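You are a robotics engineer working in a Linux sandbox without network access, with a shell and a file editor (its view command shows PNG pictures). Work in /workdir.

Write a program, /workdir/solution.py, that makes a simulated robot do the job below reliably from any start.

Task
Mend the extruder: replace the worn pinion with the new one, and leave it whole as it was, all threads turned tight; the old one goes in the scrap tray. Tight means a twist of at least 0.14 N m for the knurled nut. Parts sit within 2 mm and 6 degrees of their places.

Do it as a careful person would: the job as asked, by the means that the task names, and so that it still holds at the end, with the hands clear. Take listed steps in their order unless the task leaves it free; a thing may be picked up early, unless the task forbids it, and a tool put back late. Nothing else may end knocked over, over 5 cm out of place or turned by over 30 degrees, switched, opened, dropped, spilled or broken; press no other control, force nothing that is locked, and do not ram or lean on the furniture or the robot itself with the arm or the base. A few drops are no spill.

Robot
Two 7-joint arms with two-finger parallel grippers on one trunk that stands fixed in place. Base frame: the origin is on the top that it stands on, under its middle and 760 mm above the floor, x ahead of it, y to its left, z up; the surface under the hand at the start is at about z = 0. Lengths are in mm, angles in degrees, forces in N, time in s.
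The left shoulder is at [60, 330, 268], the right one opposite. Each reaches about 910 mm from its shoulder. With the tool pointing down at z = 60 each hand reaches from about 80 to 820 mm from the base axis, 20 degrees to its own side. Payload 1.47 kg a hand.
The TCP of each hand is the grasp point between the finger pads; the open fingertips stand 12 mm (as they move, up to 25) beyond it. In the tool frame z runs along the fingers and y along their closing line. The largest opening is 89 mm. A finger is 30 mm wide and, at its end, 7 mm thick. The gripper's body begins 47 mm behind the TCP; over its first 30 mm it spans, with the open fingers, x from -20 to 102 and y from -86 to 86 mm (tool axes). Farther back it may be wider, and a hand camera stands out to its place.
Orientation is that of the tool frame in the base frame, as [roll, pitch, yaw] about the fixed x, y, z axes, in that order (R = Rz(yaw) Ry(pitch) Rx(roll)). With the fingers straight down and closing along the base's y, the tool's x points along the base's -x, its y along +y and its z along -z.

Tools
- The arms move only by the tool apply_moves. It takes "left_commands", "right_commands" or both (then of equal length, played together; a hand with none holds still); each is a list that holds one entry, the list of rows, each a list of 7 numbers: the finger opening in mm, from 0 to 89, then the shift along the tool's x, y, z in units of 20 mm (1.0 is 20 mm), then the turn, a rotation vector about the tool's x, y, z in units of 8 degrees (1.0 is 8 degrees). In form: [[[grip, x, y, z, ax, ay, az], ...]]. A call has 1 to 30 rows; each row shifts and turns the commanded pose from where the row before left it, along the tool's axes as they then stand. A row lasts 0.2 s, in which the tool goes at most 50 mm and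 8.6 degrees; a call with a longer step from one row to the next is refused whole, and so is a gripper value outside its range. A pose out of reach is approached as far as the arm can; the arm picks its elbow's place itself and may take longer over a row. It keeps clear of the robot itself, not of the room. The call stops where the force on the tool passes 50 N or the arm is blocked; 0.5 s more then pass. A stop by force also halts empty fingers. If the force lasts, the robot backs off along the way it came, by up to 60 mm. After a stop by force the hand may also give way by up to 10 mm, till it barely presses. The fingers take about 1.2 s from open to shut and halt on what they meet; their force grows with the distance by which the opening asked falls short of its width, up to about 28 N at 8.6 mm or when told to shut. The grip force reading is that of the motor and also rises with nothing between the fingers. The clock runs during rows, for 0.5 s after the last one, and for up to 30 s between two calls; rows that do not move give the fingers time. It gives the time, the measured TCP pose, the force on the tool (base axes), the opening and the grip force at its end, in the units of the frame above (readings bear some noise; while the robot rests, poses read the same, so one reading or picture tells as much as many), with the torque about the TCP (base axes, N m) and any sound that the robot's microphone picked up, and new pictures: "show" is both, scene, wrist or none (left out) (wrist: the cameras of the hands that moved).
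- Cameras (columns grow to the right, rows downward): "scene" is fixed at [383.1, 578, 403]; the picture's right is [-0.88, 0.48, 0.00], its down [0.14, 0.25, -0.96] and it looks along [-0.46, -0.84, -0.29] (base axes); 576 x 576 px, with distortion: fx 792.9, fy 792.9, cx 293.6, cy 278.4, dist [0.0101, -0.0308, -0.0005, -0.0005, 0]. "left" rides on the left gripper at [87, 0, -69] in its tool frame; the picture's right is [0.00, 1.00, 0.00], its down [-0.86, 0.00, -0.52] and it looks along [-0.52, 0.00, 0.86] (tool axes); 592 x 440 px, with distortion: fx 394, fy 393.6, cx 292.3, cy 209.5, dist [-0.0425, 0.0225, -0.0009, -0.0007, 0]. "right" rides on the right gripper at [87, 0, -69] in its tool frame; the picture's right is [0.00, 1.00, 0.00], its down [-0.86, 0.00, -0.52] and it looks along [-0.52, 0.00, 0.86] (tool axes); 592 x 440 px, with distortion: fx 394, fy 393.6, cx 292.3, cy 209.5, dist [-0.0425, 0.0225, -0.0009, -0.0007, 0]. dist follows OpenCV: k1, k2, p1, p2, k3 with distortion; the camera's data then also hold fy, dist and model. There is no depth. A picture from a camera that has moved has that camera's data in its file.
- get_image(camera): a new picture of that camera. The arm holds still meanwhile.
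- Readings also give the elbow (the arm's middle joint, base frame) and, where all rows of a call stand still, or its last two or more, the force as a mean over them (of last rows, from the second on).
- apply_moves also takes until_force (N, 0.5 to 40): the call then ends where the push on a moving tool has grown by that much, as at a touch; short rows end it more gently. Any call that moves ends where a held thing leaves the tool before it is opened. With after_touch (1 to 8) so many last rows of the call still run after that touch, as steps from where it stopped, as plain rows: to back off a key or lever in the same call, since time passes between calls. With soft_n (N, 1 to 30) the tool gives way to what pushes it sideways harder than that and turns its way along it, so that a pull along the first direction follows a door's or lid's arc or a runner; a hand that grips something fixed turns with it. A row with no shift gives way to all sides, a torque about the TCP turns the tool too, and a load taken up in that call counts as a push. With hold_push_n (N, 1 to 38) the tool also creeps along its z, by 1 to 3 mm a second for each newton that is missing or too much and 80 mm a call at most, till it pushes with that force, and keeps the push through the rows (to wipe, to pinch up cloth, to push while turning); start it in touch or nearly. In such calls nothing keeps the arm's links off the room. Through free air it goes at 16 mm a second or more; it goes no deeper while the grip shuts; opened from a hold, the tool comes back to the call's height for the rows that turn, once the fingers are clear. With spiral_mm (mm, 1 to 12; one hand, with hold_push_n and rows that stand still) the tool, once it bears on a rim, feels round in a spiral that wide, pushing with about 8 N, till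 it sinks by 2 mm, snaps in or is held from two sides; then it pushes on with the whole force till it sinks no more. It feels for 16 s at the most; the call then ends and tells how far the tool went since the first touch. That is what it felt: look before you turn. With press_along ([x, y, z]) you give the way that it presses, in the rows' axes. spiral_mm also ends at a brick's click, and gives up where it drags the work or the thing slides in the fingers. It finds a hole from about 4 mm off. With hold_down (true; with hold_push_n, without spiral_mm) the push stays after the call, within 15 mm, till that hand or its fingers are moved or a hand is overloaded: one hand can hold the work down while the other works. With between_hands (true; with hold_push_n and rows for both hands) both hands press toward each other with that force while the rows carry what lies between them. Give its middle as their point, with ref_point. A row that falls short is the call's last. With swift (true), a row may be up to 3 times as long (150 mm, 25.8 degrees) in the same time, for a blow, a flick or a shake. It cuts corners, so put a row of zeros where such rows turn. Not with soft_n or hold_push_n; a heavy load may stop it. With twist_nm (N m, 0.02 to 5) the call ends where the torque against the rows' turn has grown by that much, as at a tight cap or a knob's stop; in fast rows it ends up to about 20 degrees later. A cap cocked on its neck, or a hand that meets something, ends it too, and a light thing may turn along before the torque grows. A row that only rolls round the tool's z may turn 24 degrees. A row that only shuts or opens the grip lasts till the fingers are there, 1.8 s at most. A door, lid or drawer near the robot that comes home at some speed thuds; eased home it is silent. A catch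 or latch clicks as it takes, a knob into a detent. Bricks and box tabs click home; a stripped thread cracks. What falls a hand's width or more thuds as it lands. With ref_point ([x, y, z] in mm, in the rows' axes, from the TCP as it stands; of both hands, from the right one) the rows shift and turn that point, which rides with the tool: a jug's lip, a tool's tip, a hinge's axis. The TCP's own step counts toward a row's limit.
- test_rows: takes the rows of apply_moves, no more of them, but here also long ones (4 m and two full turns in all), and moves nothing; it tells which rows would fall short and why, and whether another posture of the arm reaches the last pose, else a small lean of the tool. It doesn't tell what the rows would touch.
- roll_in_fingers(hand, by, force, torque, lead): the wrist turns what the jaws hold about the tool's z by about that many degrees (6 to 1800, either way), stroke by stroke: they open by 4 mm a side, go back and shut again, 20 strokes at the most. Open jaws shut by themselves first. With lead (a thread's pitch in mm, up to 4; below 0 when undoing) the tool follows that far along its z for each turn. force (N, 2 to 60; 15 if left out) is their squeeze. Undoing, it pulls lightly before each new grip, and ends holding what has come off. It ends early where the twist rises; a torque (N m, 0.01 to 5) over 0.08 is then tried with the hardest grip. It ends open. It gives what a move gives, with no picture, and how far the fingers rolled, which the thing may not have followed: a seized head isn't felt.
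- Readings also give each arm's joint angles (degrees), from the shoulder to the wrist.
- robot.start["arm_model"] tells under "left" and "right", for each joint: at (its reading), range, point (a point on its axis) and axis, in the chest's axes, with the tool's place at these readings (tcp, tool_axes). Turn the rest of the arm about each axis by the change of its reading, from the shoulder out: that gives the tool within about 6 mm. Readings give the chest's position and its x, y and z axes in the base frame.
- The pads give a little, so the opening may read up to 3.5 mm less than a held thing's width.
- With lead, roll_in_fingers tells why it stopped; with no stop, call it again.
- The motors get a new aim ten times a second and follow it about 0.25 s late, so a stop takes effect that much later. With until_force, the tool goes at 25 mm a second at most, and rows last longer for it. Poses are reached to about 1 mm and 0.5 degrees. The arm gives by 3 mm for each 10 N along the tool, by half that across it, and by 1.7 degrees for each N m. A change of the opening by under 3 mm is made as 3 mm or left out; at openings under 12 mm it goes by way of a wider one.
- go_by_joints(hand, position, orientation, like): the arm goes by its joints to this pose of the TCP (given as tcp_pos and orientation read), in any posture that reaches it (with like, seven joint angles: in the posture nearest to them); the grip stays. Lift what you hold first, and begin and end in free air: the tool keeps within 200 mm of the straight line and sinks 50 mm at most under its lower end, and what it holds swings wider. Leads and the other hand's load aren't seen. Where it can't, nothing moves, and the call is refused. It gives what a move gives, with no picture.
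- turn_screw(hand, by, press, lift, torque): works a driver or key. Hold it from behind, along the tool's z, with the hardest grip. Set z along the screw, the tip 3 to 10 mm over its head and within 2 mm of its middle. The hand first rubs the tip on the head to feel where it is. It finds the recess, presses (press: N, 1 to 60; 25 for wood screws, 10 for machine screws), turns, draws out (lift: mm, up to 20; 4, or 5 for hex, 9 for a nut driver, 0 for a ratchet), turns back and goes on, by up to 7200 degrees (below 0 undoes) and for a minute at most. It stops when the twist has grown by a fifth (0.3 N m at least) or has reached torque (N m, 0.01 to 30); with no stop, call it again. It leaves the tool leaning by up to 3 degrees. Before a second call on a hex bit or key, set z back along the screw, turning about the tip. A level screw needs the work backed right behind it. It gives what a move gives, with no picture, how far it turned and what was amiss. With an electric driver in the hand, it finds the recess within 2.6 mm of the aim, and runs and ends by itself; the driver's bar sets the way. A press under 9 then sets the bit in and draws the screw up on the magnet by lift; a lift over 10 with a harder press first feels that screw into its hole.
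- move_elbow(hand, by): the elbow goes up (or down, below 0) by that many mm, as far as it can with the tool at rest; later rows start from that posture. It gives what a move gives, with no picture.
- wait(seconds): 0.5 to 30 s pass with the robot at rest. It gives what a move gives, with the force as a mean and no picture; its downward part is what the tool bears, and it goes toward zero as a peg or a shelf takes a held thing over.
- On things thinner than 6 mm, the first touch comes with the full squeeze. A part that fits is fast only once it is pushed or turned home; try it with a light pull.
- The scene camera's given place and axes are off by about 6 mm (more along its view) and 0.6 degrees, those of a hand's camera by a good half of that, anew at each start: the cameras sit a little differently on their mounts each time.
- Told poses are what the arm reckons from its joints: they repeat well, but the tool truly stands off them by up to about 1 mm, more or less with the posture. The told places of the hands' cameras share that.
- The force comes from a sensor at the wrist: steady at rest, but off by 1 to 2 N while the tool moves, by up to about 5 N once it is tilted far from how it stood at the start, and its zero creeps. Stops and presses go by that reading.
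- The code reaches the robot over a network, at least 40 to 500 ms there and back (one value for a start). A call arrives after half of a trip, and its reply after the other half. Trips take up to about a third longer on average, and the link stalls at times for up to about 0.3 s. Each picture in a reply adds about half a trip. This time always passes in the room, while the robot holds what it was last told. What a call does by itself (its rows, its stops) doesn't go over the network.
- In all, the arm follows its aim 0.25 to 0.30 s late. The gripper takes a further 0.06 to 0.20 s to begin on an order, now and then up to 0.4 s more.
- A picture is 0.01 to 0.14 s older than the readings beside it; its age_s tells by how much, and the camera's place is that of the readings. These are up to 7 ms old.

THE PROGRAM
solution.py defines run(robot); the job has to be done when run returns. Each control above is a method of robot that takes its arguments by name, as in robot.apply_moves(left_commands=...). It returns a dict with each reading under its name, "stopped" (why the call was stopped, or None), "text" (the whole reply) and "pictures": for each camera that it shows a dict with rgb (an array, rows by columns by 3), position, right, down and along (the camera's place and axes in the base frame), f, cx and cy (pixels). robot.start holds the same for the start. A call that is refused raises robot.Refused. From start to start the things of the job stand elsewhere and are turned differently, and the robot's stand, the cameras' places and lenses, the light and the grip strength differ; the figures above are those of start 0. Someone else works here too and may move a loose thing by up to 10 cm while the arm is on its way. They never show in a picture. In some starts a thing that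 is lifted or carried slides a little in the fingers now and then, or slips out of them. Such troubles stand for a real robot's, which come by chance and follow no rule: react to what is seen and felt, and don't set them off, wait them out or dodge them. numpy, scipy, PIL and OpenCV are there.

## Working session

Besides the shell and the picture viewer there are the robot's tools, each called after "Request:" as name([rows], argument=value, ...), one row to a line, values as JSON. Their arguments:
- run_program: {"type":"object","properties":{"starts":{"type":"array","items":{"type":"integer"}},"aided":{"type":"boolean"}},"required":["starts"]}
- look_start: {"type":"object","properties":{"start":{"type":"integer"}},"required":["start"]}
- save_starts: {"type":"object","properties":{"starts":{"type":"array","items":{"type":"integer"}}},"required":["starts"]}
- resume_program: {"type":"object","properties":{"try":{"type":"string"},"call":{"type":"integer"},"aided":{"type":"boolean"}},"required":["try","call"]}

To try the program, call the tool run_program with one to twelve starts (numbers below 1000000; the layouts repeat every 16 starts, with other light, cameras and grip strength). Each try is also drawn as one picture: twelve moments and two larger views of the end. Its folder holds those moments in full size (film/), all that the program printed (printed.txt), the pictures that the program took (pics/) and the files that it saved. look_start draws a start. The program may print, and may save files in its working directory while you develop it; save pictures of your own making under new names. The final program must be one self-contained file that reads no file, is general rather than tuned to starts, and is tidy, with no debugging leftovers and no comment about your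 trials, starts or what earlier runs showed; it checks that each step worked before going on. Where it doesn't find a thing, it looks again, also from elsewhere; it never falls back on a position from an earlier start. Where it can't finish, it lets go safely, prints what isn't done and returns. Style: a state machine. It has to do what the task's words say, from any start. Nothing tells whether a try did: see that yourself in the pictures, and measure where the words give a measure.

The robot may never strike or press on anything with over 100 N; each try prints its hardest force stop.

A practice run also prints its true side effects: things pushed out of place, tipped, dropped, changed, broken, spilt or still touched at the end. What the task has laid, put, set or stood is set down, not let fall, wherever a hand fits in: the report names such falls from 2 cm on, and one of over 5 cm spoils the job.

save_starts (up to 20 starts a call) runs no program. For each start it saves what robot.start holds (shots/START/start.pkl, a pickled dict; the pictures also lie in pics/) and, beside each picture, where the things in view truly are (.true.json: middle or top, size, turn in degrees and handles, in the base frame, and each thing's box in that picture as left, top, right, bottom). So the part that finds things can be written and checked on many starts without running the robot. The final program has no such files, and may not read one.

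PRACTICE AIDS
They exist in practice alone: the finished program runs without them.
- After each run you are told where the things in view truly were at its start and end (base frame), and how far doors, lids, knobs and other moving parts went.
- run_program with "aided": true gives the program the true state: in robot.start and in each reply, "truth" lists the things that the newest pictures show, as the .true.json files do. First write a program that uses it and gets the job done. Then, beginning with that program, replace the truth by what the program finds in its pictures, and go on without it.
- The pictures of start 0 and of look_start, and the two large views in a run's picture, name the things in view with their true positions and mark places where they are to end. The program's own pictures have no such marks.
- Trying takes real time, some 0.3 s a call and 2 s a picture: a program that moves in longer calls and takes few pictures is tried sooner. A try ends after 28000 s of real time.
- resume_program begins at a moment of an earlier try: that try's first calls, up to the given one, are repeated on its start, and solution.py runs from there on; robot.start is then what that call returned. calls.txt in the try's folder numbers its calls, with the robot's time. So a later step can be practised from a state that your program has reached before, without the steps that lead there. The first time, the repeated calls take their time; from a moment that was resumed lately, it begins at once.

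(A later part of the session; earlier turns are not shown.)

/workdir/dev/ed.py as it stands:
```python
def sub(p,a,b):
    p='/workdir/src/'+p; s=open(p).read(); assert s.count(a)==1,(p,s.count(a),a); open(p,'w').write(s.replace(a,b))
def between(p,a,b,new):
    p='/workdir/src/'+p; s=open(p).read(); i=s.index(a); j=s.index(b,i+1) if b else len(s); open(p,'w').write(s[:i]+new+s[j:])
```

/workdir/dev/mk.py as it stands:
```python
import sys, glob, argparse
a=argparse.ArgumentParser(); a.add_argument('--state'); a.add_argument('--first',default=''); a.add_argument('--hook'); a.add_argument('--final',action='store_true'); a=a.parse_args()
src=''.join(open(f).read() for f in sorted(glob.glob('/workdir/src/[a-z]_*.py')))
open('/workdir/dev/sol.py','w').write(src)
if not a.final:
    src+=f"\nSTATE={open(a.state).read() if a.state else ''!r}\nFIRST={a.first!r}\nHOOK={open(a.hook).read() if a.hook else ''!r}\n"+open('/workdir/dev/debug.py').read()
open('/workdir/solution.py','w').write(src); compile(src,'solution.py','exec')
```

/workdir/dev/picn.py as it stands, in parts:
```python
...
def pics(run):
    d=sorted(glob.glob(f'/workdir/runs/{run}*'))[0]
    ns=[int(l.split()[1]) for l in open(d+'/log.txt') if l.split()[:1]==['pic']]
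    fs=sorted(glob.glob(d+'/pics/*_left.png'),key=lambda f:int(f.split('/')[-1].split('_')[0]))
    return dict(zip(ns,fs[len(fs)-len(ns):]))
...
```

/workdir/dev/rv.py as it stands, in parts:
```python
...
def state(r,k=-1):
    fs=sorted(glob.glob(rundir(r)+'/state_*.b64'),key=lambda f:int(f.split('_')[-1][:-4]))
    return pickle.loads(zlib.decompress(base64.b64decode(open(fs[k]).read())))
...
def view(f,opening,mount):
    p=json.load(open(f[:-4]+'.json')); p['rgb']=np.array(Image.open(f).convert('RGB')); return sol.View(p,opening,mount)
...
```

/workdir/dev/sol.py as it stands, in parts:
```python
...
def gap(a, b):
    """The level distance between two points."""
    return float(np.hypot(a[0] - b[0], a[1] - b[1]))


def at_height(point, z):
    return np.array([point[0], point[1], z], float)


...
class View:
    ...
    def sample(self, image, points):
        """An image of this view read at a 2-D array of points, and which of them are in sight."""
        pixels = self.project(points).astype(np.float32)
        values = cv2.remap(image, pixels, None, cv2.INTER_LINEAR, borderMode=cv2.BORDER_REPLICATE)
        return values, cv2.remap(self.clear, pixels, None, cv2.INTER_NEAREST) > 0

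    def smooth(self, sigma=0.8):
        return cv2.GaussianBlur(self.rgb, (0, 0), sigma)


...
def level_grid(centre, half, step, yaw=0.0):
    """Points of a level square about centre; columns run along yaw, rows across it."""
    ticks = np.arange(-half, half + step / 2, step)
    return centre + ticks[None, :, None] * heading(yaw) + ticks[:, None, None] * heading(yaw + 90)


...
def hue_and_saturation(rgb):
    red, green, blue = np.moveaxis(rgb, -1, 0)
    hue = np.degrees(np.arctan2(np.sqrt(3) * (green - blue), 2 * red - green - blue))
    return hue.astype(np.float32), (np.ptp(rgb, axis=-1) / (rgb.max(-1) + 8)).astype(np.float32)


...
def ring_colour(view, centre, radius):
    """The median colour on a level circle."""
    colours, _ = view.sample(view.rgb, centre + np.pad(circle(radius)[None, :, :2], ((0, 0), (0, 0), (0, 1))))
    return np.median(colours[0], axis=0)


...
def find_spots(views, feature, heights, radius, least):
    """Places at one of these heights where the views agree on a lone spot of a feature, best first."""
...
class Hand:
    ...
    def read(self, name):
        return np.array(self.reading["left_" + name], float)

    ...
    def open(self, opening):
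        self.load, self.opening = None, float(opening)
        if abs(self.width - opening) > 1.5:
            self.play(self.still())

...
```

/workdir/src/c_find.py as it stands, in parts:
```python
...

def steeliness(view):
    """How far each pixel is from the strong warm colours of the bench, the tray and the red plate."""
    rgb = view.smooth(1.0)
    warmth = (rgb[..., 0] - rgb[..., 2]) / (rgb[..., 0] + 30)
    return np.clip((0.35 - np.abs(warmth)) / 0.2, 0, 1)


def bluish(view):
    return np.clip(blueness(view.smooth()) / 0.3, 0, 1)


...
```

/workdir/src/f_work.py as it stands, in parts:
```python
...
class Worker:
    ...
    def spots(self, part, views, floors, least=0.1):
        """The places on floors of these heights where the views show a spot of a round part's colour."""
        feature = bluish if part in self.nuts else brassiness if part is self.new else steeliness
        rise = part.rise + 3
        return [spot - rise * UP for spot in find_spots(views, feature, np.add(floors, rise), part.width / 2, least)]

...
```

View /tmp/m.png

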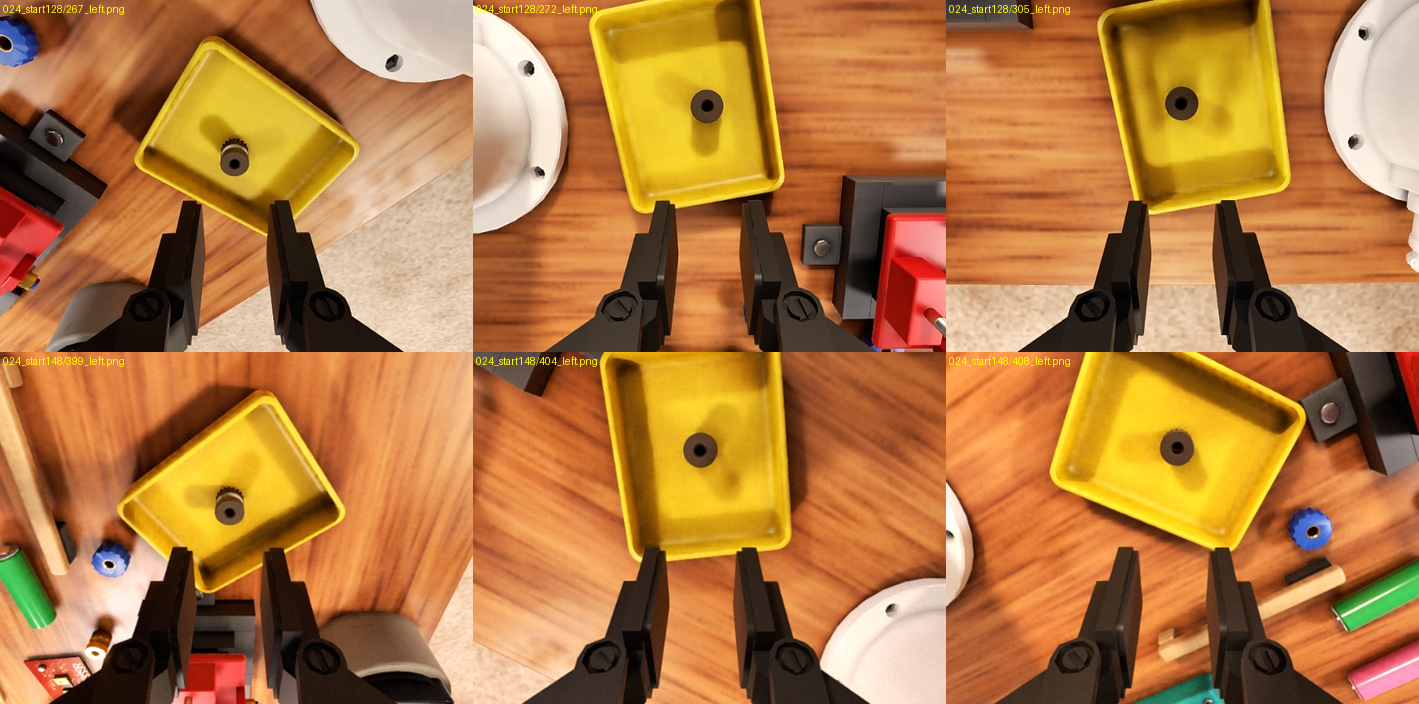

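```bash
cd /workdir && cat > dev/t_worn.py <<'E'
import sys,re; sys.path.insert(0,'/workdir/dev')
from rv import *; import sol; from sol import *; from picn import pics
for d in sorted(glob.glob('/workdir/runs/0[2-9]*_start*')):
    r=d.split('/')[-1]
    try: L=open(d+'/log.txt').read().split('\n')
    except: continue
    i=next((i for i,l in enumerate(L) if 'lower <worn' in l),None)
    if i is None or 'worn' not in L[i+1]: continue
    n=int(L[i+1].split()[1]); p=np.array(eval(re.search(r'wornp(\[[^\]]*\])',L[i+1]).group(1)),float)
    v=view(pics(r)[n],26,state(r)['mount']); top=at_height(p,21)
    h,s=hue_and_saturation(v.rgb); wood=np.median(v.rgb[(h>8)&(h<40)&(s>0.3)],0)
    sp=find_spots([v],dullness,[15],8,0.1) if hasattr(sol,'dullness') else []
    print(r,'pin',ring_colour(v,top,5.5).round(),'tray',ring_colour(v,at_height(p,4),25).round(),'wood',wood, [round(gap(q,p)) for q in sp], round(float(v.sample(dullness(v),level_grid(top,5,1))[0].mean()),2) if sp else '')
E
python3 dev/t_worn.py
```

```text
021_start115 pin [52. 39. 28.] tray [143. 102.   8.] wood [99. 60. 30.] [] 
021_start116 pin [96. 74. 58.] tray [237. 202.  45.] wood [186. 109.  63.] [] 
021_start126 pin [86. 65. 52.] tray [238. 198.  44.] wood [184. 104.  62.] [] 
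023_start130 pin [95. 76. 64.] tray [226. 201.  66.] wood [169. 102.  66.] [] 
023_start132 pin [87. 68. 53.] tray [212. 181.  41.] wood [166.  98.  57.] [] 
023_start133 pin [77. 66. 55.] tray [197. 181.  53.] wood [157. 101.  62.] [] 
023_start140 pin [84. 66. 52.] tray [219. 190.  45.] wood [176. 105.  62.] [] 
024_start128 pin [96. 71. 49.] tray [221. 186.  53.] wood [167.  93.  49.] [] 
024_start129 pin [65. 50. 37.] tray [183. 149.  23.] wood [126.  69.  35.] [] 
024_start134 pin [78. 62. 48.] tray [211. 184.  35.] wood [163.  97.  52.] [] 
024_start135 pin [75. 59. 48.] tray [195. 168.  35.] wood [160.  95.  57.] [] 
024_start136 pin [74. 54. 41.] tray [191. 143.  33.] wood [134.  76.  39.] [] 
024_start148 pin [112.  81.  58.] tray [251. 204.  44.] wood [204. 115.  60.] [] 
```

```bash
cd /workdir && python3 - <<'E'
import sys; sys.path.insert(0,'dev')
from ed import *
between('c_find.py','def steeliness','def bluish','''def dullness(view):
    """How clearly each pixel is both darker and greyer than the wood, or else nearly black."""
    rgb = view.smooth(1.0) + 10
    hue, saturation = hue_and_saturation(rgb)
    woody = (hue > 8) & (hue < 40) & (saturation > 0.3) & (view.clear > 0)
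    red, _, blue = np.moveaxis(rgb / np.median(rgb[woody] if woody.any() else rgb.reshape(-1, 3), axis=0), -1, 0)
    grey = np.clip((blue / red - 1.05) / 0.3, 0, 1) * np.clip((1.0 - red) / 0.2, 0, 1)
    return np.maximum(grey, np.clip((0.45 - red) / 0.15, 0, 1))


''')
sub('f_work.py','else steeliness','else dullness')
E
python3 dev/mk.py; python3 dev/t_worn.py | cut -d' ' -f1,14-; for r in 134; do n=$(grep -n 'took only' runs/024_start$r/log.txt | head -1 | cut -d: -f1); sed -n "$((n-38)),$((n+12))p" runs/024_start$r/log.txt | sed -E 's/ +/ /g; s/\[-?1(79|80)\.[0-9], /[/; s/, /,/g' | cut -c1-190; done
```

```text
021_start115 60. 30.] [0, 49, 109] 0.96
021_start116  63.] [1, 94, 81, 51, 53, 99] 0.99
021_start126  62.] [2, 82, 69, 51, 242, 126] 0.99
023_start130  66.] [1, 48, 48] 0.99
023_start132 98.  57.] [1, 92, 98, 52, 50] 0.98
023_start133  62.] [2, 47] 0.98
023_start140  62.] [0, 112, 160, 150, 58, 231] 0.98
024_start128 93.  49.] [1, 210, 91, 51, 147] 0.99
024_start129 69.  35.] [1, 89] 0.96
024_start134 97.  52.] [1, 49, 67, 91, 92, 54] 0.99
024_start135 95.  57.] [1, 133, 109, 221, 59, 177] 0.99
024_start136 76.  39.] [1, 185, 49, 89, 110, 83] 0.99
024_start148 [204. 115.  60.] [1, 79, 51, 180, 53] 0.98
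 393 696.4 11 [132.0,7.2,104.4] [0.1,70.6] F [0.4,0.9,-0.2] Tz -0.01 w 31.6 J7 132.1 
 394 697.7 1 [132.1,7.2,104.6] [0.1,70.3] F [0.4,0.6,-0.1] Tz 0.01 w 22.0 J7 131.9 
 395 700.3 9 [132.2,6.6,104.2] [0.0,-110.0] F [-0.7,2.1,3.2] Tz 0.01 w 22.0 J7 -37.7 {'twist_nm': 0.08} 
 396 703.3 10 [132.5,6.7,103.6] [0.3,70.3] F [0.2,1.2,-0.3] Tz -0.01 w 31.6 J7 131.6 
 397 704.4 2 [132.1,6.5,105.1] [-0.2,70.1] F [0.1,0.6,0.0] Tz -0.01 w 31.6 J7 132.1 
 398 706.0 1 [132.1,6.6,105.0] [-0.2,70.1] F [0.0,1.0,0.0] Tz -0.02 w 22.0 J7 132.2 
 399 709.8 9 [132.2,6.7,104.5] [0.2,-110.1] F [0.2,0.6,-0.1] Tz -0.01 w 22.0 J7 -38.0 {'twist_nm': 0.08} 
 400 712.9 11 [131.9,6.4,104.9] [-0.1,70.3] F [-0.2,0.5,-0.3] Tz -0.01 w 32.0 J7 132.0 
 401 714.5 1 [131.9,6.4,104.8] [-0.1,70.2] F [0.1,0.8,-0.5] Tz -0.01 w 22.0 J7 131.9 
 402 716.4 9 [131.6,6.9,104.6] [0.0,-5.8] F [-0.4,0.6,0.1] Tz 0.02 w 22.0 J7 61.5 {'twist_nm': 0.08} stopped in row 6 (left hand): the torque grew by the amount asked; the commanded pose is 
 403 718.6 5 [131.9,7.0,104.4] [-0.1,39.9] F [0.1,0.8,-0.4] Tz -0.01 w 32.0 J7 103.6 
 404 719.7 2 [132.0,6.9,103.1] [-0.2,39.8] F [0.0,1.0,0.2] Tz 0.0 w 32.0 J7 103.7 
 405 721.3 1 [132.0,6.9,103.1] [-0.2,39.8] F [0.0,1.0,0.1] Tz -0.01 w 21.2 J7 103.7 
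 406 722.9 4 [131.9,6.9,103.1] [0.0,31.9] F [-0.3,1.0,0.4] Tz 0.0 w 21.2 J7 96.1 
 407 724.4 4 [131.9,6.9,103.1] [-0.1,24.0] F [-0.1,0.9,0.0] Tz 0.0 w 21.2 J7 88.8 
 408 726.0 4 [131.9,6.8,103.1] [-0.2,15.9] F [0.1,1.0,-0.3] Tz 0.02 w 21.2 J7 81.5 
 409 727.6 4 [131.9,7.0,103.0] [-0.1,8.1] F [0.1,1.7,0.4] Tz -0.02 w 21.2 J7 74.0 
 410 729.1 4 [131.9,7.1,103.0] [-0.1,0.0] F [0.1,0.8,0.0] Tz -0.02 w 21.2 J7 66.4 
 411 730.7 4 [131.9,7.1,103.0] [-0.1,-8.0] F [0.0,0.7,-0.2] Tz -0.01 w 21.2 J7 58.8 
 412 732.3 4 [131.9,7.1,103.0] [-0.1,-16.0] F [0.5,1.5,-0.1] Tz 0.01 w 21.2 J7 51.3 
 413 733.9 4 [131.9,7.2,102.9] [-0.1,-24.2] F [-0.2,0.9,0.1] Tz -0.01 w 21.2 J7 43.5 
 414 735.5 4 [131.9,7.1,103.0] [0.0,-32.0] F [0.1,1.2,0.0] Tz 0.0 w 21.2 J7 36.1 
 415 737.0 4 [131.9,7.2,103.0] [0.0,-39.9] F [0.7,1.5,-0.1] Tz -0.01 w 21.2 J7 28.6 
 416 738.6 4 [131.9,7.0,103.1] [0.0,-48.2] F [0.5,1.4,0.1] Tz 0.01 w 21.2 J7 21.0 
 417 740.1 4 [132.0,7.1,103.0] [0.0,-56.0] F [0.9,0.9,0.0] Tz 0.0 w 21.2 J7 13.3 
 418 741.7 4 [132.1,7.3,102.8] [0.0,-64.2] F [0.3,1.2,-0.2] Tz -0.01 w 21.2 J7 5.4 
 419 743.3 4 [132.1,7.3,102.9] [0.2,-72.1] F [0.4,1.4,-0.1] Tz 0.0 w 21.2 J7 -2.0 
 420 744.9 4 [132.1,7.4,102.8] [0.0,-80.1] F [0.7,0.8,-0.1] Tz 0.0 w 21.2 J7 -9.6 
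 421 746.4 4 [131.9,7.2,103.0] [0.3,-88.0] F [0.0,1.3,0.6] Tz 0.0 w 21.2 J7 -16.9 
 422 748.0 4 [132.0,7.4,102.8] [0.1,-96.2] F [-0.4,1.4,0.3] Tz -0.02 w 21.2 J7 -24.9 
 423 749.6 4 [132.4,7.4,102.8] [0.0,-104.0] F [0.9,0.9,0.1] Tz -0.01 w 21.2 J7 -32.5 
 424 751.2 4 [132.4,7.3,102.8] [0.2,-112.2] F [-0.5,2.7,0.7] Tz 0.0 w 21.2 J7 -40.1 
 425 752.8 4 [132.4,7.3,102.7] [0.2,-120.0] F [0.7,1.7,0.0] Tz -0.01 w 21.2 J7 -47.5 
 426 754.4 4 [132.4,7.3,102.7] [0.3,-127.9] F [0.9,0.4,-0.1] Tz 0.0 w 21.2 J7 -54.9 
 427 756.1 4 [132.5,7.2,102.7] [0.3,-136.2] F [1.0,1.0,0.0] Tz 0.0 w 21.2 J7 -62.9 
 428 757.7 4 [132.5,7.2,102.7] [0.3,-144.0] F [0.2,0.8,0.2] Tz -0.02 w 21.2 J7 -70.3 
 429 759.3 4 [132.5,7.2,102.6] [0.2,-151.9] F [0.6,1.1,0.3] Tz 0.01 w 21.2 J7 -78.0 
 tighten <nut [132.5 7. 76. ] 225.4 hold [-0. -0. 19.7]> 0.00 -> 0.02
!! on_fit_nut Trouble('the nut took only 0.02 N m')
== on_recover call 429 t 759.3
 430 760.6 1 [132.7,7.1,103.7] [0.2,-151.8] F [0.4,1.3,0.1] Tz -0.01 w 31.2 J7 -77.9 
 431 762.2 4 [132.7,7.6,143.2] [0.0,-151.8] F [0.1,0.9,-0.5] Tz -0.01 w 31.2 J7 -78.8 
 on_recover -> State.FIT_NUT
== on_fit_nut call 431 t 762.2
 433 769.2 T1 30 [132.2,6.8,143.4] [0.0,62.4] F [0.4,1.0,-0.3] Tz -0.01 w 31.2 J7 118.8 
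 434 770.6 3 [132.3,6.9,143.3] [0.0,69.6] F [0.2,0.8,-0.1] Tz 0.0 w 31.2 J7 125.2 
 pic 435 pinion[132,-20,59]-15/0 cover[132,-23,72]-90/0 knurle[132,7,84]-136/0 knurle[132,-53,83]75/0 wornp[114,-145,13]-90/0 body[132,-23,45]-91/0 scrap[114,-146,11]-70/0
 sight <nut [132. 5.9 76. ] 225.4 hold [-0. -0. 19.7]> 6 -> True
 confirm <nut [132. 5.9 76. ] 225.4 hold [-0. -0. 19.7]> 6 -> True
 436 772.8 5 [132.0,6.4,118.3] [-0.5,70.1] F [0.1,0.6,0.0] Tz 0.0 w 31.2 J7 126.8 {'until_force': 7} 
 437 774.9 7 [131.6,5.5,102.7] [0.0,70.0] F [0.3,1.1,-0.1] Tz 0.0 w 31.2 J7 127.0 {'until_force': 4.0} 
```

```bash
cd /workdir; ls; wc -l src/*.py; ls runs | tail -20
```

```text
dev
pics
runs
shots
solution.py
src
src_bak1
start0
   66 src/a_head.py
  185 src/b_view.py
  216 src/c_find.py
  195 src/d_hand.py
  146 src/e_room.py
  341 src/f_work.py
  419 src/g_job.py
 1568 total
016_start98
017_start97
018_start97
019_start97
020_start97
021_start114
021_start115
021_start116
021_start126
022_start116
023_start130
023_start132
023_start133
023_start140
024_start128
024_start129
024_start134
024_start135
024_start136
024_start148
```

```bash
cd /workdir; cat src/a_head.py src/d_hand.py
```

```text
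"""Mend the extruder: swap its worn pinion for the new one and close it up again.

The left hand does the work, guided by its own camera and by touch; the right arm stands aside.
Lengths are in mm, angles in degrees, forces in N and twists in N m, all in the base frame.
"""
from contextlib import suppress
from dataclasses import dataclass
from enum import Enum
from itertools import combinations, groupby, product

import cv2
import numpy as np
from scipy import ndimage
from scipy.optimize import least_squares
from scipy.spatial.transform import Rotation

# The extruder and its parts.
STUD_SPACING = 60.0
SHAFT_OFFSET, IDLER_OFFSET = 3.0, -13.0
NUT_SEAT, COVER_SEAT, PINION_SEAT = 76.0, 68.0, 50.0
STUD_TOP, SHAFT_TOP, NUT_REST = 84.0, 72.2, 81.0
NUT_DIAMETER, NUT_HEIGHT, NUT_BORE = 22.0, 14.0, 7.4
PINION_DIAMETER, PINION_HEIGHT, PINION_BORE = 16.0, 17.0, 5.2
COVER_LENGTH, COVER_WIDTH, COVER_HEIGHT, COVER_BORE = 76.0, 30.0, 8.0, 7.0
TRAY_LENGTH, TRAY_WIDTH, TRAY_RIM, TRAY_FLOOR = 102.0, 82.0, 22.0, 4.0
THREAD_PITCH = 0.8
TWIST_NEEDED, TWIST_AIM = 0.14, 0.21

# The hand, in its tool frame.
FINGER_REACH, FINGER_HALF_WIDTH = 25.0, 15.0
NARROW_OPENING = 22.0
CAMERA_PLACE = np.array([87.0, 0.0, -69.0])
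LEFT_SHOULDER, RIGHT_SHOULDER = np.array([60.0, 330.0, 268.0]), np.array([60.0, -330.0, 268.0])
WORK_AREA = np.array([[-45.0, -320.0], [400.0, 290.0]])
LOW_AIR = 135.0
ALL_YAWS = range(0, 360, 15)
UP = np.array([0.0, 0.0, 1.0])


def heading(angle):
    """The level unit vector at this angle from the base's x axis."""
    return np.array([np.cos(np.radians(angle)), np.sin(np.radians(angle)), 0.0])


def angle_of(vector):
    return float(np.degrees(np.arctan2(vector[1], vector[0])))


def wrap(angle, period=360.0):
    return (angle + period / 2) % period - period / 2


def gap(a, b):
    """The level distance between two points."""
    return float(np.hypot(a[0] - b[0], a[1] - b[1]))


def at_height(point, z):
    return np.array([point[0], point[1], z], float)


def beyond_rectangle(offsets, yaw, length, width):
    """How far these offsets from a level rectangle's middle lie outside it (below 0: inside)."""
    return np.maximum(np.abs(offsets @ heading(yaw)) - length / 2, np.abs(offsets @ heading(yaw + 90)) - width / 2)


# ---------------------------------------------------------------------------------------------
# The hand
# ---------------------------------------------------------------------------------------------

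class Trouble(Exception):
    """A step did not work out."""


class Blocked(Trouble):
    """The hand has not got to where it was sent."""


class OutOfReach(Blocked):
    """The arm has fallen short of a pose."""


class Slipped(Trouble):
    """What the hand carried has left the fingers."""


@dataclass
class Pose:
    """A tool pose. The camera's side faces yaw; with tilt the fingers point toward that side."""
    place: np.ndarray
    yaw: float
    tilt: float = 0.0

    @property
    def axes(self):
        return Rotation.from_euler("ZXY", [self.yaw, 180, self.tilt], degrees=True).as_matrix()

    @classmethod
    def putting(cls, tool_point, target, yaw, tilt=0.0):
        """The pose that brings a point of the tool frame to a target, with the wrist's roll in range."""
        pose = cls(np.zeros(3), yaw, tilt)
        pose.place = target - pose.axes @ tool_point
        pose.yaw = pose.bearing + wrap(yaw - pose.bearing)
        return pose

    @property
    def bearing(self):
        return angle_of(self.place - LEFT_SHOULDER)

    def shifted(self, shift):
        return Pose(self.place + shift, self.yaw, self.tilt)

    def backed(self, distance):
        return self.shifted(-distance * self.axes[:, 2])

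    def toward(self, other, share):
        return Pose(self.place + share * (other.place - self.place), self.yaw + share * (other.yaw - self.yaw),
                    self.tilt + share * (other.tilt - self.tilt))

    def steps_to(self, other, step, turn):
        """Evenly spaced poses after this one up to the other."""
        count = int(np.ceil(max(np.linalg.norm(other.place - self.place) / step, 1e-3,
                                np.hypot(other.yaw - self.yaw, other.tilt - self.tilt) / turn)))
        return [self.toward(other, (index + 1) / count) for index in range(count)]


class Hand:
    """The left hand. Every move starts from the measured pose."""

    def __init__(self, robot):
        self.robot = robot
        self.reading = robot.start
        self.mount = np.zeros(6)
        self.opening = 89.0
        self.load = None

    def read(self, name):
        return np.array(self.reading["left_" + name], float)

    @property
    def axes(self):
        return Rotation.from_euler("xyz", self.read("orientation"), degrees=True).as_matrix()

    @property
    def pose(self):
        """The measured pose; its yaw counts whole turns as the wrist's last joint does."""
        axes, place = self.axes, self.read("tcp_pos")
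        rough = angle_of(place - LEFT_SHOULDER) + self.read("joint angles")[6]
        return Pose(place, rough + wrap(angle_of(axes[:, 1]) + 90 - rough),
                    float(np.degrees(np.arctan2(axes[2, 0], -axes[2, 2]))))

    @property
    def width(self):
        return float(self.read("grip_width"))

    def holds(self, part):
        return part is not None and self.width > part.width - 5

    def to_tool(self, point):
        return (point - self.read("tcp_pos")) @ self.axes

    def from_tool(self, point):
        return self.read("tcp_pos") + self.axes @ point

    def view(self):
        return View(self.robot.get_image(camera="left")["pictures"]["left"], self.width, self.mount)

    def play(self, rows, **options):
        """Run rows of motion; returns why they were stopped, or None."""
        for first in range(0, len(rows), 30):
            commands = [[[float(value) for value in row] for row in rows[first:first + 30]]]
            self.reading = self.robot.apply_moves(left_commands=commands, **options)
            stopped = self.reading["stopped"]
            if self.load is not None and not self.holds(self.load):
                raise Slipped(f"the {self.load.name} slipped out of the fingers")
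            if stopped:
                return stopped
        return None

    def still(self, count=1, opening=None):
        return [[self.opening if opening is None else opening, 0, 0, 0, 0, 0, 0]] * count

    def spin(self, angle, step=22.5, opening=None):
        """Rows that turn the upright tool counter-clockwise as seen from above."""
        count = int(np.ceil(abs(angle) / step))
        return [[self.opening if opening is None else opening, 0, 0, 0, 0, 0, -angle / count / 8]] * count

    def rows_through(self, poses, step, turn, opening=None):
        last, axes, rows = self.pose, self.axes, []
        for goal in poses:
            for pose in last.steps_to(goal, step, turn):
                shift = (pose.place - last.place) @ axes
                twist = Rotation.from_matrix(axes.T @ pose.axes).as_rotvec(degrees=True)
                rows.append([self.opening if opening is None else opening, *shift / 20, *twist / 8])
                last, axes = pose, pose.axes
        return rows

    def reaches(self, poses, opening=None):
        """Whether the arm can pass through these poses, clear of the robot itself."""
        rows = [[float(value) for value in row] for row in self.rows_through(poses, 150, 30, opening)]
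        try:
            return "left hand would fall short" not in self.robot.test_rows(left_commands=[rows])
        except self.robot.Refused:
            return False

    def move(self, *poses, step=30.0):
        """Go through poses in free air. Down among the things on the bench, go slowly and stop at a touch."""
        legs = zip([self.pose, *poses], poses)
        for descending, group in groupby(legs, lambda leg: leg[1].place[2] < min(leg[0].place[2] - 3, LOW_AIR)):
            goals = [goal for _, goal in group]
            if descending:
                stopped = self.play(self.rows_through(goals, 5, 7.5), until_force=7)
            else:
                stopped = self.play(self.rows_through(goals, step, 7.5) + self.still())
            if stopped:
                raise Blocked(f"the hand was stopped on its way: {stopped}")
            if not self.is_at(goals[-1], 2.0):
                self.play(self.rows_through(goals[-1:], 5, 7.5) + self.still(), until_force=7)
            if not self.is_at(goals[-1], 5.0):
                raise OutOfReach("the arm does not reach a pose")

    def retreat(self, distance):
        """Draw back along the fingers, as far as the arm can."""
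        stopped = self.play(self.rows_through([self.pose.backed(distance)], 12, 7.5))
        if stopped:
            raise Blocked(f"the hand was stopped on its way: {stopped}")

    def is_at(self, pose, within):
        """Whether the hand is within so many mm and degrees of a pose."""
        now = self.pose
        return max(np.linalg.norm(now.place - pose.place), abs(now.yaw - pose.yaw), abs(now.tilt - pose.tilt)) < within

    def feel(self, pose, force=3.0, step=1.5):
        """Go slowly to a pose; returns whether the hand touched something first."""
        return bool(self.play(self.rows_through([pose], step, 7.5), until_force=force))

    def open(self, opening):
        self.load, self.opening = None, float(opening)
        if abs(self.width - opening) > 1.5:
            self.play(self.still())

    def release(self):
        """Open the fingers a little if they are shut."""
        if self.opening == 0:
            self.open(max(self.width + 10, NARROW_OPENING))

    def grip(self, part):
        """Shut the fingers; returns whether something of the part's width lies between them."""
        self.opening = 0.0
        self.play(self.still())
        if part.width - 2.5 < self.width < part.width + part.slack:
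            self.load = part
        return self.load is part

    def swing(self, side, pose, joints):
        """Take either arm by its joints to a pose, in the posture nearest to these joint angles."""
        orientation = Rotation.from_matrix(pose.axes).as_euler("xyz", degrees=True).tolist()
        self.reading = self.robot.go_by_joints(hand=side, position=pose.place.tolist(),
                                               orientation=orientation, like=list(joints))
```

```bash
cd /workdir; cat src/g_job.py
```

```text
# ---------------------------------------------------------------------------------------------
# The job
# ---------------------------------------------------------------------------------------------

UNDO_YAW, SCREW_YAW = -110.0, 70.0
MOST_STROKES = 24
MOST_SETBACKS = 12
EXTRUDER_FLOORS = (0.0, 25.0, PINION_SEAT, COVER_SEAT, NUT_SEAT, STUD_TOP)


class State(Enum):
    GET_READY = "bring the arms into position"
    SURVEY = "find the extruder, the tray and the new pinion"
    SET_OUT = "set out the new pinion"
    UNDO_NUT = "take off the nuts"
    LIFT_COVER = "take off the cover"
    SCRAP_WORN = "put the worn pinion in the scrap tray"
    FIT_PINION = "fit the new pinion"
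    FIT_COVER = "fit the cover"
    FIT_NUT = "fit and tighten the nuts"
    CHECK = "check the work"
    RECOVER = "free the hand"
    RETRIEVE = "retrieve a part that is not in its place"
    GIVE_UP = "leave off safely"
    DONE = "nothing"


class Repair(Worker):
    """The state machine. Each state's method does one step and returns the next state."""

    def __init__(self, robot):
        super().__init__(robot)
        self.ready = self.surveyed = self.scrapped = False
        self.tight = []

    def run(self):
        state, setbacks = self.next_step(), 0
        while state is not State.DONE:
            try:
                state = getattr(self, "on_" + state.name.lower())()
            except (Trouble, self.hand.robot.Refused) as trouble:
                print(f"Setback while trying to {state.value}: {trouble}")
                if isinstance(trouble, Blocked):
                    self.bench.bumps.append(self.hand.pose)
                setbacks += 1
                state = State.RECOVER if setbacks <= MOST_SETBACKS else State.GIVE_UP

    def open_steps(self):
        """The steps of the job that are not done, in their order."""
        opened = not self.worn.fitted
        done = {State.GET_READY: self.ready,
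                State.SURVEY: self.surveyed,
                State.RETRIEVE: not any(part.lost for part in self.bench.parts),
                State.SET_OUT: self.bench.kept_free,
                State.UNDO_NUT: opened or not any(nut.fitted for nut in self.nuts),
                State.LIFT_COVER: opened or not self.cover.fitted,
                State.SCRAP_WORN: self.scrapped,
                State.FIT_PINION: self.new.fitted,
                State.FIT_COVER: opened and self.cover.fitted,
                State.FIT_NUT: len(self.tight) == 2,
                State.CHECK: False}
        return [state for state in done if not done[state]]

    def next_step(self):
        return self.open_steps()[0]

    # Places on the extruder

    def on_extruder(self, along, z):
        middle, yaw = self.bench.extruder
        return at_height(middle + along * heading(yaw), z)

    def seat(self, part):
        """Where a part rests when it is slid onto its pins."""
        if part in self.nuts:
            return self.on_extruder(STUD_SPACING * (self.nuts.index(part) - 0.5), NUT_REST)
        return self.on_extruder(0, COVER_SEAT) if part is self.cover else self.on_extruder(SHAFT_OFFSET, PINION_SEAT)

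    @property
    def lengthwise(self):
        """The hand's yaw whose fingers close across the extruder."""
        return wrap(self.bench.extruder[1] + 90, 180) - 90

    def expect(self, part, within):
        """Make sure that a part shows where it is thought to be."""
        if not self.confirm(part, within):
            part.lost = True
            raise Trouble(f"the {part.name} is not where it should be")

    def expect_cover_seated(self):
        """See the cover on the extruder and take the extruder's place from it."""
        self.cover.place, self.cover.yaw = self.seat(self.cover), self.bench.extruder[1]
        self.expect(self.cover, within=3)
        self.bench.extruder = (self.cover.place, self.cover.yaw)

    def is_in_tray(self, part):
        middle, yaw = self.bench.tray
        return beyond_rectangle(part.place - middle, yaw, TRAY_LENGTH, TRAY_WIDTH) < -6

    # Getting ready

    def on_get_ready(self):
        self.hand.swing("right", Pose(np.array([100.0, -720.0, 330.0]), -84.0), (-84, -5, 0, 125, 0, 50, 0))
        self.hand.swing("left", survey_poses()[0], (61, -64, 0, 153, 0, 82, 42))
        self.ready = True
        return self.next_step()

    def on_survey(self):
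        hand = self.hand
        hand.open(89)
        views = self.survey()
        pairs = [pair for view in views if (pair := find_nut_pair(view))]
        if not pairs:
            raise Trouble("the extruder's nuts are not to be seen")
        close = self.circle_round(np.median(pairs, axis=0).mean(0))
        tops = calibrate(views + close, hand.mount)
        if tops is None:
            raise Trouble("the views of the extruder do not agree")
        middle, yaw = tops.mean(0), angle_of(tops[1] - tops[0])
        holes = [hole for view in close if (hole := find_shaft_hole(view, at_height(middle, NUT_SEAT))) is not None]
        if not holes:
            raise Trouble("the cover's shaft hole is not to be seen")
        if (np.median(holes, axis=0) - middle) @ heading(yaw) < 0:
            tops, yaw = tops[::-1], yaw + 180
        for nut, top in zip(self.nuts, tops):
            nut.place = at_height(top, NUT_SEAT)
        self.bench.extruder = (middle, yaw)
        self.find_tray(views)
        self.bench.learn(views + close)
        self.find(self.new, views + close)
        self.bench.set_apart(self.new)
        self.surveyed = True
        return self.next_step()

    def circle_round(self, middle):
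        """Close views of the extruder from several sides."""
        views = []
        for yaw, tilt, back, z in CLOSE_VIEWS:
            pose = Pose(at_height(middle - back * heading(yaw), z), yaw, tilt)
            if self.hand.reaches([pose]):
                with suppress(OutOfReach):
                    self.hand.move(pose)
                views.append(self.hand.view())
        return views

    def on_set_out(self):
        """Have the new pinion ready, and a place for the cover, before anything is taken apart."""
        cover = self.cover
        self.set_out(self.new)
        cover.hold = grip_point(cover, 0)
        self.bench.kept_free[cover] = self.choose(self.set_down_options(cover, 0), cover.opening, 35)[0]
        return self.next_step()

    # Turning nuts

    def reach_nut(self, nut, yaw):
        """Grip a nut on its stud; returns the force and the twist that the empty hand reads."""
        hand = self.hand
        hand.open(nut.opening)
        self.travel(Pose.putting(grip_point(nut, 0), nut.middle, yaw).backed(40))
        rest = hand.read("contact_force")[2], hand.read("torque")[2]
        self.expect(nut, within=6)
        pose = Pose.putting(grip_point(nut, 0), nut.middle, yaw)
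        if not hand.is_at(pose.backed(40), 10):
            self.travel(pose.backed(40))
        hand.move(pose.backed(16), step=20)
        if not self.close_on(nut, pose, nut.opening):
            raise Trouble("the fingers do not get round the nut")
        return rest

    def regrip(self, nut, yaw):
        """Let go of a nut, turn back to a yaw and grip it again; returns the force without it."""
        hand, pose = self.hand, Pose.putting(grip_point(nut, 0), nut.middle, yaw)
        hand.load, hand.opening = None, nut.opening
        hand.play(hand.still() + hand.spin(pose.yaw - hand.pose.yaw) + hand.still())
        if not hand.is_at(pose, 1.3):
            hand.move(pose)
        rest_force = hand.read("contact_force")[2]
        if not hand.grip(nut):
            raise Trouble("the nut is no longer between the fingers")
        return rest_force

    def count_half_turn(self, nut, way):
        nut.place = at_height(nut.place, np.clip(nut.place[2] + way * THREAD_PITCH / 2, NUT_SEAT, NUT_REST))

    def pulls_back(self, lift, rest_force):
        """Raise the hand a little; returns whether what it holds is still fast."""
        hand = self.hand
        hand.play(hand.rows_through([hand.pose.shifted(lift * UP)], 2, 5) + hand.still(3))
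        return hand.read("contact_force")[2] < rest_force - 1.6

    def unscrew(self, nut):
        """Turn a nut off its stud, half a turn at a time, and set it aside."""
        hand = self.hand
        rest_force, _ = self.reach_nut(nut, UNDO_YAW)
        for _ in range(MOST_STROKES):
            hand.play(hand.spin(180))
            self.count_half_turn(nut, +1)
            if nut.place[2] > NUT_REST - THREAD_PITCH / 2:
                low = hand.pose
                if not self.pulls_back(2, rest_force) and not self.pulls_back(3, rest_force):
                    break
                hand.move(low)
            rest_force = self.regrip(nut, UNDO_YAW)
        else:
            raise Trouble("the nut does not come off")
        nut.fitted = False
        hand.move(hand.pose.shifted(10 * UP), step=10)
        self.check_hold(nut)
        self.park(nut)

    def screw_down(self, nut):
        """Turn the nut in the hand on, half a turn at a time, till it meets resistance."""
        hand, press = self.hand, [[0, 0, 0, THREAD_PITCH / 20, 0, 0, 0]]
        for _ in range(MOST_STROKES):
            step = 22.5 if nut.place[2] > NUT_SEAT + 2 * THREAD_PITCH else 12.0
            if hand.play(press + hand.spin(-180, step), twist_nm=0.08):
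                return
            self.count_half_turn(nut, -1)
            self.regrip(nut, SCREW_YAW)
        raise Trouble("the nut does not come down on the cover")

    def tighten(self, nut, rest_twist):
        """From a fresh grip, turn a seated nut on in small steps; returns the greatest twist that it took."""
        hand, twists = self.hand, [0.0]
        self.regrip(nut, SCREW_YAW - 30)
        while len(twists) < 25 and twists[-1] < TWIST_AIM:
            hand.play(hand.spin(-float(np.clip(50 * (TWIST_AIM - twists[-1]), 3, 8)), step=4) + hand.still(2))
            twists.append(hand.read("torque")[2] - rest_twist)
            if max(twists[:-4], default=0) > max(TWIST_NEEDED + 0.03, *twists[-4:]):
                break
        return max(twists)

    # Taking apart

    def on_undo_nut(self):
        self.unscrew(next(nut for nut in self.nuts if nut.fitted))
        return self.next_step()

    def lift_off(self, part, opening, pin_top):
        """Take a part straight up off its pins; returns where it sat."""
        hand = self.hand
        pose = Pose.putting(grip_point(part, 0), part.middle, self.lengthwise)
        self.travel(Pose(at_height(pose.place, 125), pose.yaw))
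        rest_force = hand.read("contact_force")[2]
        hand.move(pose.backed(14), step=15)
        if not self.close_on(part, pose, opening):
            part.lost = True
            raise Trouble(f"the fingers do not get round the {part.name}")
        self.check_hold(part)
        seat = part.place
        if self.pulls_back(3, rest_force - 1) and self.pulls_back(3, rest_force - 1):
            hand.feel(pose)
            raise Trouble(f"the {part.name} sticks")
        part.fitted = False
        hand.move(pose.shifted((pin_top + 5 - seat[2]) * UP), step=5)
        return seat

    def on_lift_cover(self):
        cover = self.cover
        self.hand.open(cover.opening)
        self.travel(Pose(self.on_extruder(0, 140), self.lengthwise))
        self.expect_cover_seated()
        self.bench.extruder = (self.lift_off(cover, cover.opening, STUD_TOP), cover.yaw)
        self.park(cover)
        return self.next_step()

    def over_tray(self, part):
        """Carry a part over the scrap tray, seeing that the tray is there; returns the pose to set it down."""
        for _ in range(3):
            middle, yaw = self.bench.tray
            floor = at_height(middle, TRAY_FLOOR + part.rise)
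            options = [(tilt + abs(along) / 3 + abs(across) / 2,
                        Pose.putting(part.hold, floor + along * heading(yaw) + across * heading(yaw + 90), turn, tilt))
                       for along, across, turn, tilt in product((0, -16, 16), (0, -8, 8), range(0, 360, 45), (0, 20))]
            pose, way = self.choose(options, NARROW_OPENING, 55, but=part)
            self.hand.move(*way)
            view = self.hand.view()
            yellow, seen = view.sample(tray_yellow(view), level_grid(at_height(middle, TRAY_FLOOR), 30, 2, yaw))
            if (yellow * seen).sum() > 0.7 * seen.sum():
                return pose
            self.find_tray()
        raise Trouble("the scrap tray does not stay in sight")

    def on_scrap_worn(self):
        worn = self.worn
        if worn.fitted:
            self.hand.open(NARROW_OPENING)
            worn.place, worn.lying = self.seat(worn), False
            self.lift_off(worn, NARROW_OPENING, SHAFT_TOP)
        elif self.hand.load is not worn:
            self.pick(worn)
        self.lower(worn, self.over_tray(worn), [], NARROW_OPENING + 4)
        worn.place = at_height(worn.place, TRAY_FLOOR)
        self.expect(worn, within=25)
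        self.scrapped = self.is_in_tray(worn)
        return self.next_step()

    # Putting together

    def fit(self, part, pin_top, yaw, opening):
        """Fetch a part and seat it; if it does not go on, set it down and take it afresh."""
        for _ in range(4):
            self.fetch(part)
            if self.slide_on(part, self.seat(part), pin_top, yaw()):
                part.fitted = True
                self.hand.open(opening)
                self.hand.retreat(50)
                return
            self.park(part)
        raise Trouble(f"the {part.name} does not go on")

    def on_fit_pinion(self):
        self.fit(self.new, SHAFT_TOP, lambda: self.lengthwise, NARROW_OPENING)
        yaw = self.bench.extruder[1]
        self.bench.extruder = (self.new.place - SHAFT_OFFSET * heading(yaw), yaw)
        self.expect(self.new, within=6)
        return self.next_step()

    def on_fit_cover(self):
        cover = self.cover
        self.fit(cover, STUD_TOP, lambda: self.bench.extruder[1] - round(cover.hold_yaw / 180) * 180, cover.opening)
        self.expect_cover_seated()
        return self.next_step()

    def on_fit_nut(self):
        hand, nut = self.hand, next(nut for nut in self.nuts if nut not in self.tight)
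        if not nut.fitted:
            self.fit(nut, STUD_TOP, lambda: SCREW_YAW, nut.opening)
        _, rest_twist = self.reach_nut(nut, SCREW_YAW)
        self.screw_down(nut)
        if nut.place[2] > NUT_SEAT + 2.5 * THREAD_PITCH:
            hand.open(nut.opening)
            hand.retreat(40)
            self.unscrew(nut)
            raise Trouble("the nut jammed on its thread and is off again")
        nut.place = at_height(nut.place, NUT_SEAT)
        twist = self.tighten(nut, rest_twist)
        if twist < TWIST_NEEDED + 0.02:
            raise Trouble(f"the nut took only {twist:.2f} N m")
        print(f"A nut is tight at {twist:.2f} N m.")
        self.tight.append(nut)
        hand.open(nut.opening)
        hand.retreat(45)
        self.expect_cover_seated()
        return self.next_step()

    def on_check(self):
        """Look the work over and take the hand clear of it."""
        for nut in self.nuts:
            self.expect(nut, within=3)
        self.find_tray()
        self.expect(self.worn, within=25)
        self.scrapped = self.is_in_tray(self.worn)
        if not self.scrapped:
            raise Trouble("the worn pinion is not in the tray")
        self.travel(survey_poses()[1])
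        self.hand.open(89)
        print("The extruder is mended, and the worn pinion is in the scrap tray.")
        return State.DONE

    # Trouble

    def on_recover(self):
        """Get the hand empty and clear; only the worn pinion may stay in it."""
        hand, part = self.hand, self.hand.load
        carried = part is not None and not part.fitted
        if carried and hand.holds(part):
            hand.move(hand.pose.shifted(30 * UP), step=15)
            if part is not self.worn:
                self.park(part)
            return self.next_step()
        if carried:
            part.place, part.lost = hand.from_tool(part.hold), True
        hand.release()
        hand.retreat(40)
        return self.next_step()

    def on_retrieve(self):
        """Find a part that has strayed: on its seat, elsewhere on the extruder, or on the bench."""
        part = next(part for part in self.bench.parts if part.lost)
        last, seat, views = part.place, self.seat(part), []
        if part.fitted:
            seat[2] = last[2]
        near = gap(last, self.bench.extruder[0]) < 70 and last[2] > 25
        part.yaw = self.bench.extruder[1]
        if not (near and gap(last, seat) < 15 and self.inspect(part, seat)):
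            while len(views) < 3:
                views.append(self.look(at_height(last, 40 * near), distance=250, tilt=5, unlike=views))
            part.place = last
            self.find(part, views, EXTRUDER_FLOORS if near else (0.0,), [self.on_extruder(IDLER_OFFSET, PINION_SEAT)])
        part.lost, part.fitted = False, gap(part.place, seat) < 4.5 and part.place[2] < seat[2] + 4
        if part.fitted:
            part.place, part.lying = at_height(part.place, seat[2]), False
        elif part is self.worn:
            self.scrapped = self.is_in_tray(part)
        else:
            self.tight = [nut for nut in self.tight if nut is not part]
            self.set_out(part)
        return self.next_step()

    def on_give_up(self):
        """Set down what the hand holds, take the hand clear and tell what is left to do."""
        hand, part, failures = self.hand, self.hand.load, (Trouble, self.hand.robot.Refused)
        with suppress(*failures):
            if hand.holds(hand.load) and not part.fitted:
                self.put_down(part, round(hand.pose.tilt / 5) * 5)
        with suppress(*failures):
            if hand.holds(hand.load) and not part.fitted:
                hand.feel(hand.pose.shifted(-hand.pose.place[2] * UP), step=4)
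        with suppress(*failures):
            hand.release()
            hand.retreat(80)
        print("Not done: " + "; ".join(state.value for state in self.open_steps()) + ".")
        return State.DONE


def run(robot):
    Repair(robot).run()
```

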